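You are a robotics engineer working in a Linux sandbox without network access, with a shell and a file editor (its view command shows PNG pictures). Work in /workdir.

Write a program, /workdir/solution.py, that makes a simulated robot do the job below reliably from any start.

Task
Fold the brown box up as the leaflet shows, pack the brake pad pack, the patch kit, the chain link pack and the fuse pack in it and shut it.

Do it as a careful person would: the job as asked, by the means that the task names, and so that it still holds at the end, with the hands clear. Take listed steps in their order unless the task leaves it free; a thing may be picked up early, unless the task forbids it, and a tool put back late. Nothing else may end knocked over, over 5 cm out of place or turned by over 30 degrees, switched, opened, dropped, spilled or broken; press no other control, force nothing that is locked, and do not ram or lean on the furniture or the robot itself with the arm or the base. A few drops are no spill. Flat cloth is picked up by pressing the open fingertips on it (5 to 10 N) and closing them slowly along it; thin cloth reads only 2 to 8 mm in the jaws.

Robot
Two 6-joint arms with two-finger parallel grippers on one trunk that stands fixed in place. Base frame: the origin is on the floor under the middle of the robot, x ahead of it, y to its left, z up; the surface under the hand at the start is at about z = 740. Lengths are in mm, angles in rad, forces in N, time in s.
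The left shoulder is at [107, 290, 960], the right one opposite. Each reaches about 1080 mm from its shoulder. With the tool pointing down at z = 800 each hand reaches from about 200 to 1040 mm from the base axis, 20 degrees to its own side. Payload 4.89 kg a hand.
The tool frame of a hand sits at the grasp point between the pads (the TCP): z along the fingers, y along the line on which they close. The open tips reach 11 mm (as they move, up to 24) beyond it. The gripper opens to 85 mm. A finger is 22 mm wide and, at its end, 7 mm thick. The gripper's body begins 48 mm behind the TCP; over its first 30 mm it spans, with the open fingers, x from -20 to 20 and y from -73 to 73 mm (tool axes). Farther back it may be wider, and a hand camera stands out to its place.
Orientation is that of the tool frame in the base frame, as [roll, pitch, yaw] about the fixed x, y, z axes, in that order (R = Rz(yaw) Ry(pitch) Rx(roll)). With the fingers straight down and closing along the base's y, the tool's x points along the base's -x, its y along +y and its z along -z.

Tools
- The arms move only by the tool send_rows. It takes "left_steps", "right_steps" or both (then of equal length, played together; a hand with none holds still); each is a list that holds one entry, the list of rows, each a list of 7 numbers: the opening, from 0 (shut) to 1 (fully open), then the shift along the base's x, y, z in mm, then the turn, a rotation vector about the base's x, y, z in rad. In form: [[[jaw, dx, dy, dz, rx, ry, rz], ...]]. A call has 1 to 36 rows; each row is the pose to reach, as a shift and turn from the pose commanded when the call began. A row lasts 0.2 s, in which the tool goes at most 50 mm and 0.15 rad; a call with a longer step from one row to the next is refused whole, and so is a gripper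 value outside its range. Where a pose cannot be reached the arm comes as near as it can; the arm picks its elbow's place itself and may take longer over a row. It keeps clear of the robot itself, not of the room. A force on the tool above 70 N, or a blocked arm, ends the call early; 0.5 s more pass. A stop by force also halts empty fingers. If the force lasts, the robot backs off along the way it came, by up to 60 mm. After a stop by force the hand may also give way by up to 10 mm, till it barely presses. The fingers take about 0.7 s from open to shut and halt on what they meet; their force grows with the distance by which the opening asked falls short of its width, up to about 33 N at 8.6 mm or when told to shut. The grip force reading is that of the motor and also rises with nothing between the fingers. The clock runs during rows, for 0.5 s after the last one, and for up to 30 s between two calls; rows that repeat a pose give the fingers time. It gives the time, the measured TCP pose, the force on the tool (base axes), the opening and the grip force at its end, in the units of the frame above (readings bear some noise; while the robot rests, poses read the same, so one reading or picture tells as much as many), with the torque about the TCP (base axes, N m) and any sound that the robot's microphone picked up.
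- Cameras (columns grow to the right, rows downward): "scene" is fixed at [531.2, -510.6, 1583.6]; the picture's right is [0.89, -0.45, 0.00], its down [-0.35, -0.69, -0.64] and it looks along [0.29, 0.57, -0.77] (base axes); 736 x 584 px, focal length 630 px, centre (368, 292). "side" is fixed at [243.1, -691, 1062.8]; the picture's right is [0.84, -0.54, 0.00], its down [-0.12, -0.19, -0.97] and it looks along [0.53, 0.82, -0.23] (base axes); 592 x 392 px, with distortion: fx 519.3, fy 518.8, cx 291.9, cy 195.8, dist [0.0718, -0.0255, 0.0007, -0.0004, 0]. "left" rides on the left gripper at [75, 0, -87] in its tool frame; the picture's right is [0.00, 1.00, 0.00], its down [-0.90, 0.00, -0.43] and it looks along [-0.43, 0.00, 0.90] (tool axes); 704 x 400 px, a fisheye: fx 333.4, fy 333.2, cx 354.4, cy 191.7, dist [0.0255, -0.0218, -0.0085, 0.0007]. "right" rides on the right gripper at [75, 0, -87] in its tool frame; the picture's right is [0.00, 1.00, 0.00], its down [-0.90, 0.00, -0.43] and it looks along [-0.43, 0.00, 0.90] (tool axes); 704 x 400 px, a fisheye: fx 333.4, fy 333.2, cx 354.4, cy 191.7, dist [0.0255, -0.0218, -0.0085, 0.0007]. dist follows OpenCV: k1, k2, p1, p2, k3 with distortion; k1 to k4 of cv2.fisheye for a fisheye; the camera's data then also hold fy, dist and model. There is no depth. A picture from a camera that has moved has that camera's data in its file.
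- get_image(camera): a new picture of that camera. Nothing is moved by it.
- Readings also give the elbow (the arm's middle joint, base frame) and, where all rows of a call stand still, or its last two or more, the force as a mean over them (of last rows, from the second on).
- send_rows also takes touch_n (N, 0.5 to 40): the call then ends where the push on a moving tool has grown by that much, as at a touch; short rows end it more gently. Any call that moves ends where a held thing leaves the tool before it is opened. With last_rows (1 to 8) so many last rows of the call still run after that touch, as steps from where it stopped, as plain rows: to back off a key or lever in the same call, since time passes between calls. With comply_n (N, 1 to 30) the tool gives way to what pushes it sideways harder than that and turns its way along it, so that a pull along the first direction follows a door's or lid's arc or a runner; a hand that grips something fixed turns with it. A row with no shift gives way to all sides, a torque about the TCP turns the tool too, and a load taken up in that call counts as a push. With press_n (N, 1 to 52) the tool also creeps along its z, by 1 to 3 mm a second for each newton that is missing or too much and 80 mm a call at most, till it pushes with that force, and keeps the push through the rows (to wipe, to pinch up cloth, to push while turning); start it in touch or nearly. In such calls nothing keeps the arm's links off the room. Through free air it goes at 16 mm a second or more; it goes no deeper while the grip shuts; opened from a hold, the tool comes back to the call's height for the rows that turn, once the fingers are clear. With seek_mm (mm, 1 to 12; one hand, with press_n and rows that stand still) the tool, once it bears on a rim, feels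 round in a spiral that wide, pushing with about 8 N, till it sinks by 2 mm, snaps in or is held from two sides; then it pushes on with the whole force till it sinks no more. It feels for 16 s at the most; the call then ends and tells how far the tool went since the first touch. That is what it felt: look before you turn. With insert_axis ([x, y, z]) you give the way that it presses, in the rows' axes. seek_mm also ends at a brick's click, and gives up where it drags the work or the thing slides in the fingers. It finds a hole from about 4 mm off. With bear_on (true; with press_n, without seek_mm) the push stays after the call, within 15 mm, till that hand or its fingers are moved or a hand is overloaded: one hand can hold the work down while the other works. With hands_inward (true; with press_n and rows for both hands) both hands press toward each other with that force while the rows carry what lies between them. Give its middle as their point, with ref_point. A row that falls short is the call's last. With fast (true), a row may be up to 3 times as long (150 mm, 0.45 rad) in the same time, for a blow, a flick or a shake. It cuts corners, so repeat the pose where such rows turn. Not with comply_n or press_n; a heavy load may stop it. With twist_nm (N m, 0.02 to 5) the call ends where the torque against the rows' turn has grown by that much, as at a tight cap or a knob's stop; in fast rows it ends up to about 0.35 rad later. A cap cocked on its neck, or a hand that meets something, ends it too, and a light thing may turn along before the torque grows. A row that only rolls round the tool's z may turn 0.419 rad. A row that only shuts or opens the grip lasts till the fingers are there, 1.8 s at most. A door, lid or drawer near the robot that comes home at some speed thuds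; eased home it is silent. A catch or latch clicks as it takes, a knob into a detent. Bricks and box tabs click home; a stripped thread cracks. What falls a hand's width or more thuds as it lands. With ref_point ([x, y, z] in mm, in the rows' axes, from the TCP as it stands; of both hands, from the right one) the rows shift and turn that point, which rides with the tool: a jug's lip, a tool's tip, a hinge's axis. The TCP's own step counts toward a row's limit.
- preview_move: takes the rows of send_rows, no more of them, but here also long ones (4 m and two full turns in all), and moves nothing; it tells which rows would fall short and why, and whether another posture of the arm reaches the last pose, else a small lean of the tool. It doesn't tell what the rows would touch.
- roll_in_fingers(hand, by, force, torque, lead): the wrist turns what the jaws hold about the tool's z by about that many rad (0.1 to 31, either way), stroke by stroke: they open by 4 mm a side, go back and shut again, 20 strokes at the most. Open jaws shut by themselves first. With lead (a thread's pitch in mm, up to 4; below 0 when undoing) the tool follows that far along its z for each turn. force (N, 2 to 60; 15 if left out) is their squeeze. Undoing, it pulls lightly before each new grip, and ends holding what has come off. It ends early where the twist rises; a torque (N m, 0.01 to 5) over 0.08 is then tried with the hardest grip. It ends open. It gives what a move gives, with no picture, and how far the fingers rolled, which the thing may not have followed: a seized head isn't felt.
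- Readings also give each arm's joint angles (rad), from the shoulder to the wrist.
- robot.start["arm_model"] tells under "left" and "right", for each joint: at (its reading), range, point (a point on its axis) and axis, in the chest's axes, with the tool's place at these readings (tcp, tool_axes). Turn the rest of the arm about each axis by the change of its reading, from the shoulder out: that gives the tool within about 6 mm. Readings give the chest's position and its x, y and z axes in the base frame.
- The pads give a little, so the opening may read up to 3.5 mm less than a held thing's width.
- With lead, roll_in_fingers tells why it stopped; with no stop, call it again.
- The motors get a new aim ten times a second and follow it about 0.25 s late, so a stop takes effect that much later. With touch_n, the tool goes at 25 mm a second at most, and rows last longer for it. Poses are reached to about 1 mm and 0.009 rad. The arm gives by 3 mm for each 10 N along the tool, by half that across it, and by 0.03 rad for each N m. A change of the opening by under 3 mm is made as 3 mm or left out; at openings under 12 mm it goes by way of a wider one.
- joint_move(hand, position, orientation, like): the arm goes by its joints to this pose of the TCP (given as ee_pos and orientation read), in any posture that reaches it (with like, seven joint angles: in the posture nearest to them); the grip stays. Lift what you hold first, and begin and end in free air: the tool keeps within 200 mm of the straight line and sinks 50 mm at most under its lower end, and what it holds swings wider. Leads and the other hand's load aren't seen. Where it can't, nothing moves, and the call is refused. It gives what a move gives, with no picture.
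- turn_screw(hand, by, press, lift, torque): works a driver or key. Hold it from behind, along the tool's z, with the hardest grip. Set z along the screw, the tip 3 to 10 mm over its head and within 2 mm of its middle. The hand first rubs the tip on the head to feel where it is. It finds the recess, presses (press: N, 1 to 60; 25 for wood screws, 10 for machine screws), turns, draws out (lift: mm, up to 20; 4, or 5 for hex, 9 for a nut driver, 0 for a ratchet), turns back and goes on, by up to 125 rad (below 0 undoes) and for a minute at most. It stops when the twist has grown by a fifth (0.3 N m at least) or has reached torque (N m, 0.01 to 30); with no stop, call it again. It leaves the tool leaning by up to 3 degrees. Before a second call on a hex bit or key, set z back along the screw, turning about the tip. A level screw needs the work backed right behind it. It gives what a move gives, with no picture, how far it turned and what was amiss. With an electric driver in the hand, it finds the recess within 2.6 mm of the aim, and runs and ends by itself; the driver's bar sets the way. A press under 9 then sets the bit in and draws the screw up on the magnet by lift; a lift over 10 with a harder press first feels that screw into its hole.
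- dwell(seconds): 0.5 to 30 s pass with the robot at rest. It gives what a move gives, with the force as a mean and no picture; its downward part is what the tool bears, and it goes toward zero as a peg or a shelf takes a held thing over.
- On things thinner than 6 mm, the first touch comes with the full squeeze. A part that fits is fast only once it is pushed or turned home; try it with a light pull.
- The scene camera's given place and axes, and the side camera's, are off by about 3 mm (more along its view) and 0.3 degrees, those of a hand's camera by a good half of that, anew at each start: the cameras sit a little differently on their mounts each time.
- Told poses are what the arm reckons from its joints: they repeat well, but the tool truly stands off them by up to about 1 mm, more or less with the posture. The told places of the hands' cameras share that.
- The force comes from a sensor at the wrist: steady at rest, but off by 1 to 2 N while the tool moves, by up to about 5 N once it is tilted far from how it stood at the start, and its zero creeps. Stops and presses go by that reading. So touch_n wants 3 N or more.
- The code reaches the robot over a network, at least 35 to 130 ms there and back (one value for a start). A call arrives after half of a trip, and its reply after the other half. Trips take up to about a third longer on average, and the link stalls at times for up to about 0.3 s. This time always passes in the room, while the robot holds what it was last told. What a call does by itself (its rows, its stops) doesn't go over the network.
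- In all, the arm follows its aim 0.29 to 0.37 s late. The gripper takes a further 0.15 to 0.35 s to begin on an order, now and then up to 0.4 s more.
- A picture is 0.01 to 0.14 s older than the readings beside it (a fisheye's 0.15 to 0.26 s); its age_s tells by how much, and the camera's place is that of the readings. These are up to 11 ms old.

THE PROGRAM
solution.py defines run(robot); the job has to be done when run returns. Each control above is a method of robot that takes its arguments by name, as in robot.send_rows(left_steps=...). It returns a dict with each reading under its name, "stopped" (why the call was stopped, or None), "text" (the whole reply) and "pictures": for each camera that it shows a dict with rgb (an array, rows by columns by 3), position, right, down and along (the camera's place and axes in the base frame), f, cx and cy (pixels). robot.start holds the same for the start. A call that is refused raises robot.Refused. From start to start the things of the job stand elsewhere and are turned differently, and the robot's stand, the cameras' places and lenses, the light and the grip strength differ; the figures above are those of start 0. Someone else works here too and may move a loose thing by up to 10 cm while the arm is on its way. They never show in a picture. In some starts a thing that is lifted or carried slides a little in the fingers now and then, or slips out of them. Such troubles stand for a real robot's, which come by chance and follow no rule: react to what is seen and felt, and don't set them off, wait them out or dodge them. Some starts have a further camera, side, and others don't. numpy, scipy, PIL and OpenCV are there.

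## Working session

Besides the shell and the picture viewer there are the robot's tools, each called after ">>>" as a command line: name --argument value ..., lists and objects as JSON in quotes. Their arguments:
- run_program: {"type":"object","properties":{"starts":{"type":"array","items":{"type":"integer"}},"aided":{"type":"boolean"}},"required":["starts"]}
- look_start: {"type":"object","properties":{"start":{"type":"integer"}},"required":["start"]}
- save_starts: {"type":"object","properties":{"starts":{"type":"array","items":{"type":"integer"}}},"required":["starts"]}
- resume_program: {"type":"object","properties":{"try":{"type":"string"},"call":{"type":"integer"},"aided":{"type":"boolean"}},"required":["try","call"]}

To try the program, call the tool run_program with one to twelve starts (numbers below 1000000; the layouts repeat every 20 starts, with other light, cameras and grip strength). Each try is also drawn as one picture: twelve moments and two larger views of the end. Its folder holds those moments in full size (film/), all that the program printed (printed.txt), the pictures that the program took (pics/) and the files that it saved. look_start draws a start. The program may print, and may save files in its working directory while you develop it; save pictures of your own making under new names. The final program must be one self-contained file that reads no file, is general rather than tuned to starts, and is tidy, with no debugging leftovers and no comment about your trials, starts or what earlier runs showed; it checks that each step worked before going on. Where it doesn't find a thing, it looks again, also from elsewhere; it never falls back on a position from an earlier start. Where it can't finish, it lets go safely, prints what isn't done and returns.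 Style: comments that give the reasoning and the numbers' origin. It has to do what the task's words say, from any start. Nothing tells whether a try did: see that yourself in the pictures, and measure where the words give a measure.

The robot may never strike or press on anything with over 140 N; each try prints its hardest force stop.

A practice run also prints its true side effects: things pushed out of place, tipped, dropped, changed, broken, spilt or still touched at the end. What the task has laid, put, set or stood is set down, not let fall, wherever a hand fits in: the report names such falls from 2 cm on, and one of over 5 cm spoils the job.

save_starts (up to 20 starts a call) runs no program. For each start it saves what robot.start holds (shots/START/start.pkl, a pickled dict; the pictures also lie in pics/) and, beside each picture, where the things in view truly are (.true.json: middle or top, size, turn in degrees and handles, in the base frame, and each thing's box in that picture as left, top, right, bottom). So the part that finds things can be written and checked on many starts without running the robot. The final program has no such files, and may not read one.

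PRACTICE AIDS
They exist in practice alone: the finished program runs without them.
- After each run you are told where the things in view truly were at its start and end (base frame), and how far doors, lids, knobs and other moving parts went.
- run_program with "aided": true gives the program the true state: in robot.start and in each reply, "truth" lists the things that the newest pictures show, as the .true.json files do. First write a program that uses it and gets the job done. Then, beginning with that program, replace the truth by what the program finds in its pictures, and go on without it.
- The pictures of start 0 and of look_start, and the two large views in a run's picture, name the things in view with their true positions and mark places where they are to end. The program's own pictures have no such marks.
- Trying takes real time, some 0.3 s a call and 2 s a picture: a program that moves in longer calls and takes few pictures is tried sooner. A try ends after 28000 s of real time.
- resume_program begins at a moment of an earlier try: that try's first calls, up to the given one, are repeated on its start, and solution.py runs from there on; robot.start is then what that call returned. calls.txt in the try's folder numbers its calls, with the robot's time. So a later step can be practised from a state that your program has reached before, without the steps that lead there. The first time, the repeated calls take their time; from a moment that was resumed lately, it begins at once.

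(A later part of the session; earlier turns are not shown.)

```bash
cd /workdir && ls && cat src/e_job.py
```

```text
dev
drop
lg
mk
pics
runs
shots
sm
solution.py
src
start0
tr.py
v


# ------------------------------------------------------------------------------------------------
# The job
# ------------------------------------------------------------------------------------------------

TRIES = 6
CLEAR = 110         # the fingertips' height on the way
OVER_LID = 270      # the same for the right hand while the lid stands up
SLIDE_FORCE = 12    # of each hand; the table's friction is 0.4 of that
CREEP = 6           # s; a crease that is held this long stays at 0.6 of the angle it was bent to

# A pinning hand: where it presses, how its camera is headed, how it leans, and how hard it presses.
# It leans away from the working hand, and the working hand's push passes between its fingertips.
Pin = namedtuple('Pin', 'hand u v camera lean force height opening', defaults=(42, CARD, OPEN))


class Job:
    def __init__(self, robot):
        self.robot, self.arms = robot, Arms(robot)
        self.cameras, self.packs = {}, {}
        self.box = self.place = self.wall = self.pinned = self.folds_before = None
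        self.set_down, self.retries = set(), 0

    def at(self, u, v, z, axes, opening=0.0, offset=(0, 0)):
        return tip_pose(self.box, (u, v, z), axes, opening, offset)

    def travel(self, hand, goal):
        lid_is_up = hand == RIGHT and self.box is not None and self.box.folds['back wall'] > 5
        self.arms.travel(hand, goal, TABLE.origin[2] + (OVER_LID if lid_is_up else CLEAR))

    def go_home(self, hand, u=-40, out=0):
        """Stand out of the other hand's way, with the camera on the box."""
        if hand == LEFT:
            v, z = 190 + out, 170
        elif self.box.folds['back wall'] > 5:
            v, z = -290 - out, OVER_LID
        else:
            v, z = (-400 if self.pinned and self.pinned.v < -HALF_V else -230) - out, 170
        self.travel(hand, self.at(u, v, z, tool_axes(180), OPEN))

    # ---- looking -------------------------------------------------------------------------------

    def picture(self, hand):
        picture = self.robot.get_image(camera=hand)['pictures'][hand]
        if hand not in self.cameras:
            self.cameras[hand] = Camera(picture)
        return View(picture, self.cameras[hand])

    def survey(self):
        """Find the blank, the packs, the table's front edge and the wall, and choose where to work."""
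        views = []
        # From high over the table's front, then from farther out. The left hand stays well right of
        # where it starts, because the wall is not known yet.
        for stations in (((400, 280, 180), (420, -120, 180)), ((600, 250, 150), (620, -150, 210)),
                         ((720, 220, 200), (750, -150, 160))):
            for hand, (x, y, camera) in zip((RIGHT, LEFT), stations[::-1]):
                self.arms.travel(hand, tip_pose(TABLE, (x, y, 300), tool_axes(camera), OPEN), TABLE.origin[2] + 300)
                views.append(self.picture(hand))
            fit = fit_box(views, spot_box(views, Box(TABLE.world((650, 50, 0)), 0), 400, 180), {}, level=True)
            self.box = fit.box
            for name in PACKS:
                self.see_pack(name, views)
            if fit.share > 0.4 and len(self.packs) == len(PACKS):
                break
        require(fit.share > 0.4, 'the flat blank is nowhere to be seen')
        level = self.box.origin[2]
        front_edge, contrast = find_table_edge(views, 0, np.arange(self.box.origin[0] - 60, 200, -2.5),
                                               np.arange(-400, 560, 10.0), level)
        if contrast < 0.025:    # not seen: all that is known is that the box's floor lies on the table
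            front_edge = self.box.origin[0] - HALF_U - 25
        leftmost = max([self.box.origin[1] + 200] + [pack.corners()[:, 1].max() for pack in self.packs.values()])
        left_edge, contrast = find_table_edge(views, 1, np.arange(leftmost, 900, 2.5),
                                              np.arange(front_edge, front_edge + 500, 10.0), level)
        if contrast > 0.025:
            self.wall = left_edge + 20      # the width of the gap between them
        else:   # all that is known is that the things lie clear of it and that the arm started clear of it
            wrist = np.array(self.robot.start['left_ee_pos'][:2])
            self.wall = max(leftmost + 60, forearm_side(wrist, self.arms.shoulder[LEFT]))
        self.place = choose_place(self.box, self.packs.values(), self.arms.shoulder, front_edge, self.wall)

    def calibrate(self):
        """Find how the hand cameras sit: views of the flat blank from turned hands must agree."""
        views = []
        for hand, sign in ((LEFT, 1), (RIGHT, -1)):
            for u, v, camera in ((-30, 130 * sign - 60, 180 - 90 * sign), (20, 60 * sign - 75, 180 + 50 * sign)):
                self.travel(hand, self.at(u, v, 190, tool_axes(camera), OPEN))
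                views.append(self.picture(hand))
            self.go_home(hand)
            views.append(self.picture(hand))
        for camera in self.cameras.values():
            camera.mount = np.zeros(6)
        fit = fit_box(views, spot_box(views, self.box, 130, 45), {}, cameras=list(self.cameras.values()))
        require(fit.share > 0.6, 'the views of the blank do not agree')
        self.box = fit.box
        for camera, mount in fit.mounts.items():
            camera.mount = mount

    def see_box(self, views, exact=1.3, shapes=({},)):
        """Take the box's place from these pictures, if they show it, and to within `exact`.

        shapes: guesses for the folds that are not known; these folds are taken from the pictures too.
        """
        last = self.box
        guesses = [last.folded(shapes[0])] + [spot_box(views, last.folded(shape), 160, 45) for shape in shapes]
        fit = max((fit_box(views, guess, {name: 4 for name, angle in guess.folds.items() if angle})
                   for guess in guesses), key=lambda fit: fit.matched)
        if fit.share < 0.4 or fit.spread > 5:
            return False
        # A view of only a part of the outline is less exact than what is known, unless the box has moved.
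        if fit.spread < exact or math.dist(fit.box.origin, last.origin) > 3 * fit.spread + 2:
            self.box = Box(fit.box.origin, fit.box.yaw, last.folds)
            for name, pack in self.packs.items():
                if lies_within(pack, last, -10):    # it has gone along with the box
                    self.packs[name] = Pack(self.box.world(last.local(pack.origin)),
                                            pack.yaw + self.box.yaw - last.yaw, pack.size)
        self.box = self.box.folded({name: fit.box.folds[name] for name in shapes[0]})
        return True

    def look(self, hand):
        require(self.see_box([self.picture(hand)]), 'the box is not where it was')

    def regain_box(self):
        """Find the box, and how its lid stands, from higher and higher up with both hands."""
        shapes = [{}]
        if self.box.folds['back wall']:     # once it is up, the lid may have come to rest anywhere
            shapes = [{'back wall': wall, 'lid': lid} for wall in range(88, 0, -15) for lid in range(92, 0, -15)]
        for height in (OVER_LID, OVER_LID + 100):
            for hand, v in ((RIGHT, -250), (LEFT, 150)):
                self.travel(hand, self.at(-40, v, height, tool_axes(180), OPEN))
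            if self.see_box([self.picture(hand) for hand in OTHER], shapes=shapes):
                return
        raise Trouble('the box is nowhere to be seen')

    def see_pack(self, name, views, tolerance=1.5):
        """Take a pack's place from the picture that shows it best, if one shows it well enough."""
        def in_reach(place):
            return np.linalg.norm(place[:2] - self.arms.shoulder[LEFT]) < REACH + 170

        table = self.box.origin[2]
        pack, error, view = min(((*find_pack(view, name, table, in_reach), view) for view in views),
                                key=lambda found: found[1])
        if pack is not None and (np.abs(self.box.local(pack.origin)[:2]) < (HALF_U, HALF_V)).all():
            pack, error = find_pack(view, name, table + CARD, in_reach)
        if error < tolerance:
            self.packs[name] = pack
        return error < tolerance

    def is_folded(self, hand, folds, least):
        """Look how far the creases have come since the step began; the first must have reached `least`.

        folds: the angles at which the step leaves them when it goes well.
        """
        name, before = next(iter(folds)), self.folds_before
        shares = np.linspace(0, 1.15, 47)
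        states = [{crease: before[crease] + share * (angle - before[crease]) for crease, angle in folds.items()}
                  for share in shares]
        self.box = self.box.folded(folds)
        # Shadows and other edges can pass for the panel's in one view, but not in two, and the
        # expected angle gets the benefit of the doubt. The first view keeps the fingers off the panel.
        scores, u = 0.1 * (np.abs(shares - 1) < 0.06), 0.4 * PANELS[name].hinge[0] - 20
        for stand in ((u, 0), (u + 50, 50)):
            self.go_home(hand, *stand)
            view = self.picture(hand)
            self.see_box([view], exact=0.7)     # the unknown angle makes a slight fit worse than it seems
            scores = scores + score_folds(view, [self.box.folded(state) for state in states], name)
            if states[scores.argmax()][name] >= least:
                return True
        self.box = self.box.folded(states[scores.argmax()])
        return False

    def check_folds(self, hand, folds, least):
        name = next(iter(folds))
        require(self.is_folded(hand, folds, least), f'the {name} stands at {self.box.folds[name]:.0f} degrees')

    # ---- holding and placing the box -------------------------------------------------------------

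    def land(self, pin):
        """Bring the fingertips down on the card; returns the height at which they met it."""
        axes = tool_axes(pin.camera, pin.lean)
        low_edge = (-FINGER_HALF_WIDTH * np.sign(round(axes[2, 0], 3)), 0)
        self.travel(pin.hand, self.at(pin.u, pin.v, WALL_HEIGHT + 14, axes, pin.opening, low_edge))
        touched = self.arms.move(pin.hand, [self.at(pin.u, pin.v, pin.height - 9, axes, pin.opening, low_edge)],
                                 step=5, touch_n=4)
        height = self.box.local(self.arms.tip(pin.hand, low_edge))[2]
        require(touched and abs(height - pin.height) < 9, f'the {pin.hand} hand did not land on the box')
        return height

    def pin(self, pin, measure=True):
        """Press the box on the table, and then measure where it lies: now it cannot move any more."""
        if self.pinned == pin:
            return
        self.unpin()
        self.pinned = pin
        self.go_home(OTHER[pin.hand])
        self.land(pin)
        self.arms.stay(pin.hand, 6, press_n=pin.force, bear_on=True, insert_axis=[0, 0, -1])
        if measure:
            expected = self.box
            self.look(OTHER[pin.hand])
            require(math.dist(self.box.local(expected.world((pin.u, pin.v, 0)))[:2], (pin.u, pin.v)) < 9
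                    and abs(wrapped(self.box.yaw - expected.yaw)) < 5, 'the box has been moved')

    def unpin(self):
        if self.pinned:
            hand, self.pinned = self.pinned.hand, None
            self.arms.rise(hand, self.box.origin[2] + WALL_HEIGHT + 14)
            self.go_home(hand)

    def slide_to_place(self):
        """Draw the box over the table under the fingertips, which grip card a little better than the table does.

        It takes both hands, as the two fingertips of one are too close together to turn it. They slip
        by about a fifth of the way, so they go that much farther, and what is left is made up next time.
        """
        for _ in range(TRIES):
            self.pin(Pin(LEFT, 0, 0, 180, (0, 0), force=SLIDE_FORCE))
            # The fingertips' height tells the table's better than the pictures do.
            level = self.arms.tip(LEFT)[2] - CARD + 0.3
            start = self.box = Box((*self.box.origin[:2], level), self.box.yaw, self.box.folds)
            self.land(Pin(RIGHT, 0, -235, 180, (0, 0)))
            shift, turn = (self.place.origin - start.origin) * (1, 1, 0), self.place.yaw - start.yaw
            rows = min(30, 3 + int((np.linalg.norm(shift) + 4 * abs(turn)) / 8))
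            # The first rows stand still for the press to build up.
            way = [Frame(start.origin + shift * share, start.yaw + turn * share)
                   for share in (0, 0, 0, 0, *np.linspace(0, 1.2, rows), 1.2)]
            stopped = self.arms.send({hand: [carried(aim, start, frame) for frame in way]
                                      for hand, aim in self.arms.aim.items()}, press_n=SLIDE_FORCE)
            require(not stopped, f'the hands were stopped: {stopped}')
            self.box = Box(start.origin + shift, self.place.yaw, start.folds)
            self.arms.rise(RIGHT, self.box.origin[2] + WALL_HEIGHT + 14)
            self.unpin()
            self.go_home(RIGHT)
            self.look(LEFT)
            if self.is_in_place(10, 3):
                return
        require(self.is_in_place(), 'the box does not follow the fingers')

    def is_in_place(self, distance=30, turn=8):
        return (math.dist(self.box.origin[:2], self.place.origin[:2]) < distance
                and abs(wrapped(self.box.yaw - self.place.yaw)) < turn)

    # ---- folding -------------------------------------------------------------------------------

    def lift_panel(self, hand, name, camera, at_crease):
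        """Raise a flat panel by its edge, as no finger gets under it.

        The shut fingers are pressed on the cut edge and friction takes it along their arc. Returns the
        poses for the fingers' inner face, by its distance out from the crease and its height.
        """
        panel, axes = PANELS[name], tool_axes(camera)
        crease, length = np.array(at_crease, float), panel.length

        def finger(out, z):
            return self.at(*(crease + panel.out * (out + FINGER_HALF_WIDTH)), z, axes)

        def tip():
            return self.box.local(self.arms.tip(hand))

        # The edge is 3 mm high, so the height is felt nearby, on the card: beside it there may be no table.
        self.travel(hand, finger(-28, 14))
        require(self.arms.move(hand, [finger(-28, -3)], step=2, touch_n=3), f'the card at the {name} was not felt')
        low, beside = tip()[2] - CARD, length + 8
        self.arms.move(hand, [finger(-28, length + 10), finger(beside, length + 10), finger(beside, 28)], step=20)
        self.arms.settle(hand)
        if self.arms.move(hand, [finger(beside, low)], step=4, touch_n=6) and tip()[2] > 9:
            # A pack lies there; it is nudged out of the way.
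            self.arms.move(hand, [finger(beside, 40), finger(length - 30, 40), finger(length - 30, 9),
< truncated lines 284-459 >
...f not self.see_pack(name, views, 8):
                continue
            near = self.packs[name].origin
            if height > 140 or math.dist(near[:2], point[:2]) > 30:
                views = [self.look_down_on(near, 140)]
            # The other packs matter as obstacles.
            flat = {each: self.see_pack(each, views) for each in PACKS}
            if flat[name] and not self.retries:
                return self.packs[name]
            # It may have fallen. From farther out the fingers do not hide it. Print on a side face can
            # feign a tilt of nearly 20 degrees, and up to 25 the usual grip will do.
            views += [self.look_down_on(near + (40, aside, 0), 140) for aside in (-45, 45)]
            fallen, error = find_fallen_pack(views, name, near)
            if error < 2.5 and (abs(fallen.axes[2, 2]) < heading(25)[0]
                                or fallen.centre[2] > self.box.origin[2] + CARD + fallen.size[2]):
                return fallen
            if self.see_pack(name, views, 2.5):
                return self.packs[name]
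        raise Trouble(f'the {name} is nowhere to be seen')

    def grasp(self, name, grip, down):
        """Bring the fingers down round a pack and shut them."""
        self.arms.stay(LEFT, 4, opening=down.opening)
        require(not self.arms.move(LEFT, [down], step=5, touch_n=5), f'a finger landed on something at the {name}')
        self.set_down.discard(name)
        self.arms.stay(LEFT, 6, opening=0)
        self.check_grip(name, grip)

    def pick(self, name):
        """Take a pack that lies flat; returns the grip and the TCP's height over the pack's underside."""
        pack = self.packs[name]
        grip = choose_grip(pack, self.obstacles(name) + box_walls(self.box), self.arms.shoulder[LEFT], self.wall)
        self.travel(LEFT, tip_pose(pack, UP * (WALL_HEIGHT + 14), grip.axes, OPEN))
        # A last look from close by, for accuracy and because the pack may have been moved meanwhile.
        require(self.see_pack(name, [self.picture(LEFT)], 2.5), f'the {name} is not where it was')
        origin, turn = self.packs[name].origin, wrapped(self.packs[name].yaw - pack.yaw, 180)
        require(math.dist(origin, pack.origin) < 12 and abs(turn) < 12, f'the {name} has been moved')
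        pack = Pack(origin, pack.yaw + turn, pack.size)
        # The height is reckoned for the gripping fingers, which reach farther than the open ones;
        # leaning, their lower corner comes nearer to the table.
        height = GRIP_HEIGHT + FINGER_HALF_WIDTH * abs(grip.axes[2, 0]) / 2
        down = tip_pose(pack, UP * height, grip.axes, grip.width)
        down = down._replace(opening=min(OPEN, grip.width + 2 * GRIP_PLAY))
        self.arms.move(LEFT, [raised(down, WALL_HEIGHT + 14 - height)])
        self.grasp(name, grip, down)
        return grip, pack.local(self.arms.measured(LEFT).position)[2]

    def pick_fallen(self, name, fallen):
        """Take a pack that does not lie flat; returns the same as `pick`, for a hand that tips it toward flat."""
        stand_in, opening, roll = choose_rescue(fallen, self.obstacles(name) + box_walls(self.box), self.box.origin[2])
        grip = choose_grip(stand_in, [], self.arms.shoulder[LEFT], self.wall, cameras=(0, 180))
        down = tip_pose(stand_in, (0, 0, 0), grip.axes, grip.width)._replace(opening=opening)
        corners = fallen.centre + (BLOCK * fallen.size) @ fallen.axes.T
        top = max(corners[:, 2].max(), self.box.origin[2] + WALL_HEIGHT)
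        self.travel(LEFT, raised(down, top + 10 - stand_in.origin[2]))
        self.grasp(name, grip, down)
        # The hand leans by 35 degrees at most, or its camera would meet the table; the pack tips on by itself.
        lean = -math.degrees(math.asin(grip.axes[0, 2]))
        tip = turned((0, np.clip(lean + roll, -35, 35) - lean, 0))
        corners = (corners - down.position) @ stand_in.axes @ tip.T
        self.arms.rise(LEFT, self.box.origin[2] + CLEAR + 20)
        return grip._replace(axes=tip @ grip.axes, direct=False), -corners[:, 2].min()

    def check_grip(self, name, grip):
        require(abs(self.arms.measured(LEFT).opening - grip.width + 1.5) < 4.5, f'the {name} is not in the fingers')

    def put(self, name, grip, height):
        """Set the held pack down in the box, or before it if the grip is not direct."""
        def over(spot, gap):
            """Of the two ways round, the one with the camera toward the robot, or leaning over the box."""
            poses = [Pose(spot.origin + UP * gap + turned(UP * yaw) @ offset, turned(UP * yaw) @ grip.axes, 0)
                     for yaw in (spot.yaw, spot.yaw + 180)]
            return max(poses, key=lambda pose: pose.axes[:, 0] @ self.box.axes @ (-1, 1, 0))

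        def carry():
            """The pack goes just over the walls, so that it would not fall far."""
            spot = choose_spot(name, self.box, self.obstacles(name), inside=grip.direct)
            self.arms.travel(LEFT, over(spot, WALL_HEIGHT + 12), self.box.origin[2] + WALL_HEIGHT + 22)
            self.check_grip(name, grip)
            return spot

        offset = -grip.axes[:, 2] * tip_length(grip.width) * (1, 1, 0) + UP * height
        spot = carry()
        if grip.direct:
            if not self.see_box([self.picture(LEFT)]):
                self.travel(LEFT, self.at(-40, 150, 200, tool_axes(180)))
                self.look(LEFT)
            spot = carry()
        self.packs[name] = spot
        self.arms.move(LEFT, [over(spot, -6)], step=5, touch_n=4)
        self.check_grip(name, grip)
        # The pack may have slid a little way out of the fingers.
        require(self.arms.measured(LEFT).position[2] - spot.origin[2] - height < 14, f'the {name} met something')
        self.arms.stay(LEFT, 5, opening=grip.width + 5)
        self.set_down.add(name)
        self.arms.rise(LEFT, self.box.origin[2] + CLEAR)

    def stow(self, name):
        """Bring a pack into the box. From an awkward place it is first set down before the box."""
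        for _ in range(TRIES):
            pack = self.locate_pack(name)
            if isinstance(pack, Fallen):
                self.put(name, *self.pick_fallen(name, pack))
            # One that has dropped into the box is put in its proper place, unless the fingers do not get at it.
            elif lies_within(pack, self.box) and (name in self.set_down or self.retries > 2):
                return
            else:
                self.put(name, *self.pick(name))
        raise Trouble(f'the {name} does not lie in the box')

    def check_contents(self):
        view = self.look_down_on(self.box.origin, 180)
        for name in [name for name in PACKS
                     if not (self.see_pack(name, [view]) and lies_within(self.packs[name], self.box))]:
            self.stow(name)

    # ---- shutting ------------------------------------------------------------------------------

    def shut(self):
        if self.lid_gap() > 15:
            self.swing_lid_over()
        else:   # the flap is in, but not all the way
            self.travel(RIGHT, self.at(0, 30, 100, tool_axes(270)))
            self.arms.move(RIGHT, [self.at(0, 30, WALL_HEIGHT, tool_axes(270))], step=3, touch_n=15)
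            self.arms.wait(CREEP)
        self.regain_box()
        # With the flap outside, the lid springs 70 degrees open; the last 5 are hidden by the walls.
        require(self.lid_gap() < 7, f'the lid stands open by {self.lid_gap():.0f} degrees')

    def lid_gap(self):
        return 180 - self.box.folds['back wall'] - self.box.folds['lid']

    def swing_lid_over(self):
        """Push the lid over with the right hand, while the left steadies the box and then guides the flap in."""
        self.go_home(LEFT)
        self.look(LEFT)
        # The lid hides the box from the right camera. Meeting the wall's narrow top shows that it is still there.
        self.pin(Pin(LEFT, 0, 84, 90, (0, 50), force=20, height=WALL_HEIGHT, opening=0), measure=False)

        def front_finger(v, z, lean, opening=OPEN, corner=0):
            return self.at(0, v, z, tool_axes(180, (0, -lean)), opening, (0, opening / 2 + corner))

        def on_lid(back_wall, distance, opening=OPEN):
            """The front finger's outer corner on the straight lid, `distance` from the floor's crease."""
            cos, sin = heading(back_wall)
            return front_finger(-HALF_V - distance * cos - sin, 1.5 + distance * sin - cos, 60, opening, 7)

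        def behind_wall(lean):
            """The rear fingertip 2 mm behind the upright back wall, just under the lid's crease."""
            return self.at(0, -90, 43.5, tool_axes(180, (0, -lean)), OPEN, (0, -OPEN / 2))

        # The hand leans more than the lid does, so that only a fingertip touches it. Half shut, it gets
        # low enough to pass under a lid that has sagged to 27 degrees.
        self.travel(RIGHT, front_finger(-330, 85, 60, 30, 7))
        under = [on_lid(25, 184, 30), on_lid(35, 184, 30), on_lid(45, 179, 55), on_lid(52, 164)]
        require(not self.arms.move(RIGHT, under, step=5, touch_n=6), 'the lid does not rise')
        # The back wall must be upright before the lid comes down, or the wings would land on the back ears.
        # So the rear finger holds it, and the hand turns about that fingertip.
        self.arms.move(RIGHT, [on_lid(65, 149), on_lid(78, 137), on_lid(90, 129),
                               *map(behind_wall, (64, 55, 46, 37, 28))], step=9, turn=0.08)

        def left_edge(v, z, lean, edge):
            return self.at(0, v, z, tool_axes(90, (0, lean)), 0, (edge * FINGER_HALF_WIDTH, 0))

        # The flap is about to come down where the left hand is; the rear finger now keeps the box from sliding.
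        self.pinned = None
        self.arms.move(LEFT, [raised(self.arms.aim[LEFT], 14)], step=10)
        self.arms.settle(LEFT)
        self.arms.move(LEFT, [left_edge(130, 64, 50, 1)], step=10)
        self.arms.move(RIGHT, [front_finger(-13.5, 78, 28)], step=5)
        # The left fingers press the flap back behind the front wall, and it slides down along them.
        self.arms.move(LEFT, [left_edge(120, 58, 10, -1)])
        self.arms.settle(LEFT)
        self.arms.move(LEFT, [left_edge(73.5, 58, 10, -1)], step=5)
        self.arms.move(RIGHT, [front_finger(-13, 72, 28), front_finger(-13, 61, 28)], step=3)
        self.arms.move(LEFT, [left_edge(100, 62, 10, -1), left_edge(120, 100, 10, -1)], step=8)
        self.arms.move(RIGHT, [front_finger(-13, 50, 28)], step=3)
        self.arms.wait(CREEP)
        clear = raised(self.arms.aim[RIGHT], 20)
        self.arms.move(RIGHT, [clear, clear._replace(position=clear.position - 80 * clear.axes[:, 2])], step=8)

    # ---- the whole -----------------------------------------------------------------------------

    def let_go(self):
        """Set down what is held, and take both hands up and away from the box."""
        self.pinned = None
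        for hand in OTHER:
            pose = self.arms.measured(hand)
            if self.arms.aim[hand].opening == 0 and pose.opening > 15:
                self.arms.move(hand, [raised(self.arms.aim[hand], -100)], step=5, touch_n=4)
                self.arms.stay(hand, 5, opening=min(OPEN, pose.opening + 8))
            elif 0.8 < pose.opening < 45:   # wide, or card that springs apart would cling to the fingers
                self.arms.stay(hand, 5, opening=60)
            self.arms.rise(hand, TABLE.origin[2] + CLEAR)

    def do(self, what, step, *arguments):
        """Do a step; if it goes wrong, let go, see how things lie now and do it again."""
        self.folds_before = self.box and self.box.folds
        for attempt in range(TRIES):
            self.retries = attempt
            try:
                if self.retries:
                    self.let_go()
                if self.retries and self.place:
                    self.regain_box()
                # Once the lid is up, the work is in reach anywhere and there is no lid to press on.
                if (self.place and step != self.slide_to_place
                        and not (self.is_in_place() or self.box.folds['back wall'])):
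                    self.slide_to_place()
                return step(*arguments)
            except (Trouble, self.robot.Refused, ValueError) as trouble:    # the last from a fit that breaks down
                print(f'{what}: {trouble}')
        raise Trouble(what)

    def steps(self):
        """The job in the leaflet's order. A side or wing is bent to the crease's end stop to stay upright."""
        left_pin, right_pin = Pin(LEFT, 0, 45, 90, (0, 20)), Pin(RIGHT, 0, -45, 270, (0, -20))
        return [
            ('find the blank', self.survey),
            ('slide the blank into reach', self.slide_to_place),
            ('calibrate the cameras', self.calibrate),
            ('fold the near side', self.fold_panel, 'near side', RIGHT, 180, (-HALF_U, -10),
             Pin(LEFT, 45, 0, 90, (0, 31)), 158, 88),
            ('fold the far side', self.fold_panel, 'far side', LEFT, 180, (HALF_U, 10),
             Pin(RIGHT, -55, -30, 180, (-23, 0)), 158, 88),
            ('fold the near back ear', self.fold_ear, 'near back ear', RIGHT, left_pin),
            ('fold the far back ear', self.fold_ear, 'far back ear', RIGHT, left_pin),
            ('fold the near front ear', self.fold_ear, 'near front ear', LEFT, right_pin),
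            ('fold the far front ear', self.fold_ear, 'far front ear', LEFT, right_pin),
            ('fold the inner wall', self.fold_inner_wall, right_pin),
            ('raise the front wall', self.raise_front, right_pin),
            ('latch the inner wall', self.latch_front, right_pin),
            ('fold the near wing', self.fold_panel, 'near wing', RIGHT, 180, (-92, -230),
             Pin(LEFT, 40, -220, 270, (0, 25)), 160, 90),
            ('fold the far wing', self.fold_panel, 'far wing', RIGHT, 180, (92, -228),
             Pin(LEFT, -22, -175, 90, (0, 27)), 160, 90),
            # The flap keeps its spring: that presses it on the front wall and holds the lid shut.
            ('fold the flap', self.fold_panel, 'flap', RIGHT, 270, (0, -298.7),
             Pin(LEFT, 0, -162, 270, (0, 28)), 110, 60),
            ('raise the lid', self.raise_lid, Pin(LEFT, 0, 25, 90, (0, 25), force=25)),
            *[(f'pack the {name}', self.stow, name) for name in PACKS],
            ('check the contents', self.check_contents),
            ('shut the lid', self.shut),
        ]


def run(robot):
    job = Job(robot)
    steps = job.steps()
    for number, step in enumerate(steps):
        try:
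            job.do(*step)
        except Trouble:
            print('Not done:', ', '.join(later[0] for later in steps[number:]))
            try:
                job.let_go()
            except (Trouble, robot.Refused) as trouble:
                print(f'Could not take the hands away: {trouble}')
            return
    print('The box is folded, packed and shut.')
```

```bash
cd /workdir && cat src/d_plan.py && cat mk
```

```text
# ------------------------------------------------------------------------------------------------
# Planning
# ------------------------------------------------------------------------------------------------

TABLE = Frame((0, 0, 740), 0)   # the table's height until a fingertip has felt it
WRIST = 242.0                   # from the TCP back to the wrist's middle (arm model)
REACH = 885.0                   # of the wrist from the shoulder's axis; the stretched arm has 919


def forearm_side(wrist, shoulder):
    """How far left (y) the left forearm comes for these wrist places (x, y); a wall stands on that side.

    By the arm model the forearm's end lies 127 mm left of the wrist and 100 mm back along the arm,
    and its housing adds 65 mm.
    """
    offset = wrist - shoulder
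    distance = np.maximum(np.linalg.norm(offset, axis=-1), 127)
    slant = np.arctan2(offset[..., 1], offset[..., 0]) + np.arcsin(127 / distance)
    return wrist[..., 1] + 127 * np.cos(slant) - 100 * np.sin(slant) + 65


def choose_place(box, packs, shoulder, front_edge, wall):
    """The nearby place for the flat blank where all the work is in reach and has room."""
    shift_x, shift_y, yaw = (a.ravel() for a in np.meshgrid(
        np.arange(-240, 41, 10), np.arange(-80, 121, 10), box.yaw + np.arange(-40, 41, 4)))
    origin = box.origin[:2] + np.column_stack([shift_x, shift_y])
    cos, sin = np.cos(np.radians(yaw)), np.sin(np.radians(yaw))
    axes = np.moveaxis(np.array([[cos, -sin], [sin, cos]]), -1, 0)

    def placed(points):
        return origin[:, None] + np.array(points) @ axes.transpose(0, 2, 1)

    def excess(values):
        return np.maximum(values, 0).max(axis=1)

    # Where the wrists stand farthest out, in the box's frame. The right one's last place is at the end of
    # hauling the lid up; it is put farther out by the reach that its height takes (arm model).
    wrists = {LEFT: placed([(165, 15), (135, 125), (45, -130), (0, 300)]),
              RIGHT: placed([(135, -125), (152, -230), (62, 20), (-40, 168)])}
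    cost = sum(10 * excess(np.linalg.norm(wrists[hand] - shoulder[hand], axis=-1) - REACH) for hand in wrists)
    cost += 10 * excess(forearm_side(wrists[LEFT], shoulder[LEFT]) + 25 - wall)
    # The floor and the lid are pressed on, so they must lie on the table; the panels round them may overhang.
    cost += 10 * excess(front_edge + 25 - placed([(-HALF_U, 136), (-HALF_U, -310)])[..., 0])
    # Only the strip that the blank covers now is known to be free. The leaflet may stand right behind
    # it and the fingers work up to 30 mm beyond the far edge, so that edge should come 45 mm nearer.
    far = (placed([(145, 135), (145, -125), (133, -275)]) - box.origin[:2]) @ box.axes[:2, 0] - (145, 145, 133)
    cost += 10 * excess(far) + excess(far + 45)
    cost += 2 * excess((box.origin[:2] - placed([(0, -339)])) @ box.axes[:2, 1] - 339)
    # The packs stay clear of the blank and of the finger that lifts its front end.
    for pack in packs:
        rim = (along_outline(pack.corners()[:4, :2], 15)[0] - origin[:, None]) @ axes
        for half_width, end in ((146, 142), (94, 193), (15, 222)):
            cost += 5 * excess(12 - np.maximum(np.abs(rim[..., 0]) - half_width, rim[..., 1] - end))
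    # The arms have most room between them when the box's near side faces the robot. By the arm model the
    # wrists stay 30 mm apart within 12 degrees of the best turn, which grows as the box lies farther left.
    cost += 8 * np.maximum(np.abs(yaw - (0.07 * origin[:, 1] - 6)) - 12, 0)
    cost += 1.5 * np.abs(yaw - 5) + 0.1 * np.hypot(shift_x, shift_y)
    best = cost.argmin()
    return Frame((*origin[best], box.origin[2]), yaw[best])


# The hand's axes in the pack's frame, the width between the pads, and how awkward that grip is.
Grip = namedtuple('Grip', 'axes width direct cost')
GRIP_PLAY = 6       # between each open pad and the pack
GRIP_HEIGHT = 7     # of the fingertips over the pack's underside


def finger_gap(pack, camera, opening, obstacles):
    """Room between the fingers (13.5 mm thick) round this pack and the nearest obstacle."""
    footprint = [(x, side * (opening / 2 + y), 0) for x in (-12, 0, 12) for y in (0, 13.5) for side in (-1, 1)]
    points = pack.world(np.array(footprint) @ turned(UP * camera).T)
    return min([other.gap_to(points) for other in obstacles], default=math.inf)


def choose_grip(pack, obstacles, shoulder, wall, cameras=(0, 90, 180, 270)):
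    """The best grip for the left hand. It is direct if the pack can go into the box as it is held.

    Near the wall or far out the hand leans, always about the line on which it closes so that the pads
    stay flat on the pack, and away from its camera so that this stays clear of the table.
    """
    home = math.degrees(math.atan2(*(shoulder - pack.origin[:2])[::-1]))
    grips = []
    for camera in cameras:
        across_length = camera % 180 != 0
        width = pack.size[0 if across_length else 1]
        bearing = abs(wrapped(pack.yaw + camera - home))
        crowding = max(0, 2 - finger_gap(pack, camera, width + 2 * GRIP_PLAY, obstacles))
        for lean in range(0, 41, 5):
            axes = tool_axes(camera, -lean * heading(camera))
            wrist = pack.world(-axes[:, 2] * (WRIST + tip_length(width)))[:2]
            misfit = max(0, np.linalg.norm(wrist - shoulder) - REACH - 15, forearm_side(wrist, shoulder) + 20 - wall)
            direct = not across_length and lean == 0
            if bearing < 168:
                grips.append(Grip(axes, width, direct,
                                  20 * (misfit + crowding) + 30 * (not direct) + lean + bearing / 10 + width / 10))
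    return min(grips, key=lambda grip: grip.cost)


def choose_rescue(fallen, obstacles, table):
    """Where upright fingers get most of a fallen pack between them.

    Returns a stand-in for the pack with its origin at the fingertips and its y axis along their closing line,
    the opening that clears the pack, and the turn about that line which would lay the pack flat.
    """
    grid = np.stack(np.meshgrid(*[np.linspace(-0.4, 0.4, 9)] * 3), axis=-1).reshape(-1, 3)
    options = []
    for side, closing in enumerate(fallen.axes.T):
        frame = Frame(fallen.centre, math.degrees(math.atan2(-closing[0], closing[1])))
        axes = frame.axes.T @ fallen.axes
        inside = (grid * fallen.size) @ axes.T
        opening = min(OPEN, np.abs(axes[1]) @ fallen.size + 2 * GRIP_PLAY - 3)
        slant = math.degrees(math.asin(min(1, abs(closing[2]))))
        roll = -wrapped(math.degrees(math.atan2(axes[0, 2], axes[2, 2])), 180) * (side != 2)
        for shift in range(-24, 25, 4):
            stand_in = Pack(frame.world((shift, 0, 0)), frame.yaw, (fallen.size[0], *[fallen.size[side]] * 2))
            # The fingertips stop over whatever is under them.
            tops = [other.origin[2] + other.size[2] + 3 for other in obstacles
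                    if finger_gap(stand_in, 0, opening, [other]) < 1]
            stand_in.origin[2] = max(table + GRIP_HEIGHT, fallen.centre[2] - 12, *tops)
            held = np.mean((np.abs(inside[:, 0] - shift) < FINGER_HALF_WIDTH)
                           & (inside[:, 2] + fallen.centre[2] > stand_in.origin[2]))
            # Held by its broad faces it cannot be laid flat at once.
            cost = slant + 25 * (side == 2) + abs(shift) / 2 - 300 * min(held, 0.2)
            options.append((cost, stand_in, opening, roll))
    return min(options, key=lambda option: option[0])[1:]


# Two rows 67 mm apart leave room for a finger between the packs and at each wall.
SLOTS = dict(zip(PACKS, ((-38, -30), (38, 37), (-38, 37), (38, -30))))
USABLE = np.array([(-85, -76), (85, 68)])   # of the floor, clear of the lid's wings and flap


def box_walls(box):
    """The four walls, as obstacles for the fingers."""
    return [Pack(box.world((u, v, 0)), box.yaw, (*size, WALL_HEIGHT)) for u, v, size in (
        (-HALF_U, 0, (3, 176)), (HALF_U, 0, (3, 176)), (0, 83.5, (196, 9)), (0, -84.5, (196, 7)))]


def choose_spot(name, box, others, inside):
    """A free spot for a pack: as near as may be to its slot, or else on the table before the front wall."""
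    size = PACKS[name][0]
    if inside:
        wish, floor, turns = SLOTS[name], CARD, (0, 90)
        us, vs = np.arange(-62, 63, 4), np.arange(-54, 50, 4)
    else:
        wish, floor, turns = (0, 165), 0, (90, 0)
        us, vs = np.arange(-70, 71, 10), np.arange(155, 226, 10)
    spots = sorted([(*wish, turns[0])] + [(u, v, turn) for u in us for v in vs for turn in turns],
                   key=lambda spot: math.dist(spot[:2], wish) + 20 * (spot[2] != turns[0]))
    for u, v, turn in spots:
        spot = Pack(box.world((u, v, floor)), box.yaw + turn, size)
        rim = along_outline(spot.corners()[:4], 10)[0]
        if (all(other.gap_to(rim) > (5 if inside else 25) for other in others)
                and finger_gap(spot, 0, size[1] + 5, others + box_walls(box)) > 2
                and (not inside or lies_within(spot, box, 4))):
            return spot
    raise Trouble(f'there is no free spot for the {name}')


def lies_within(pack, box, margin=0):
    corners = box.local(pack.corners())[:, :2]
    return bool((corners > USABLE[0] + margin).all() and (corners < USABLE[1] - margin).all())
#!/usr/bin/env python3
"""./mk [final] | ./mk [--tries N] [--until STEP] [--resume RUN STEP]"""
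import sys, glob, pickle
a = sys.argv[1:]
src = ''.join(open(f).read() for f in sorted(glob.glob('/workdir/src/*.py')))
if a[:1] != ['final']:
    res = until = None
    if '--resume' in a:
        i = a.index('--resume'); n = a[i + 1].split('_'); d = glob.glob('/workdir/runs/%03d_start%s' % (int(n[0]), n[1] if n[1:] else '*'))[0]
        S = pickle.load(open(d + '/states.pkl', 'rb')); res = [s for k, s in S.items() if a[i + 2] in k][0]
        print('resume try', d.split('/')[-1], 'call', res['n'], res['what'])
    if '--until' in a: until = a[a.index('--until') + 1]
    src += '\n_RESUME = %r\n_UNTIL = %r\n' % (res, until) + open('/workdir/dev/overlay.py').read()
    if '--tries' in a: src += '\n_do0.__globals__["TRIES"] = %s\n' % a[a.index('--tries') + 1]
    if '--extra' in a: src += open(a[a.index('--extra') + 1]).read()
compile(src, 'solution.py', 'exec')
open('/workdir/solution.py', 'w').write(src)
```

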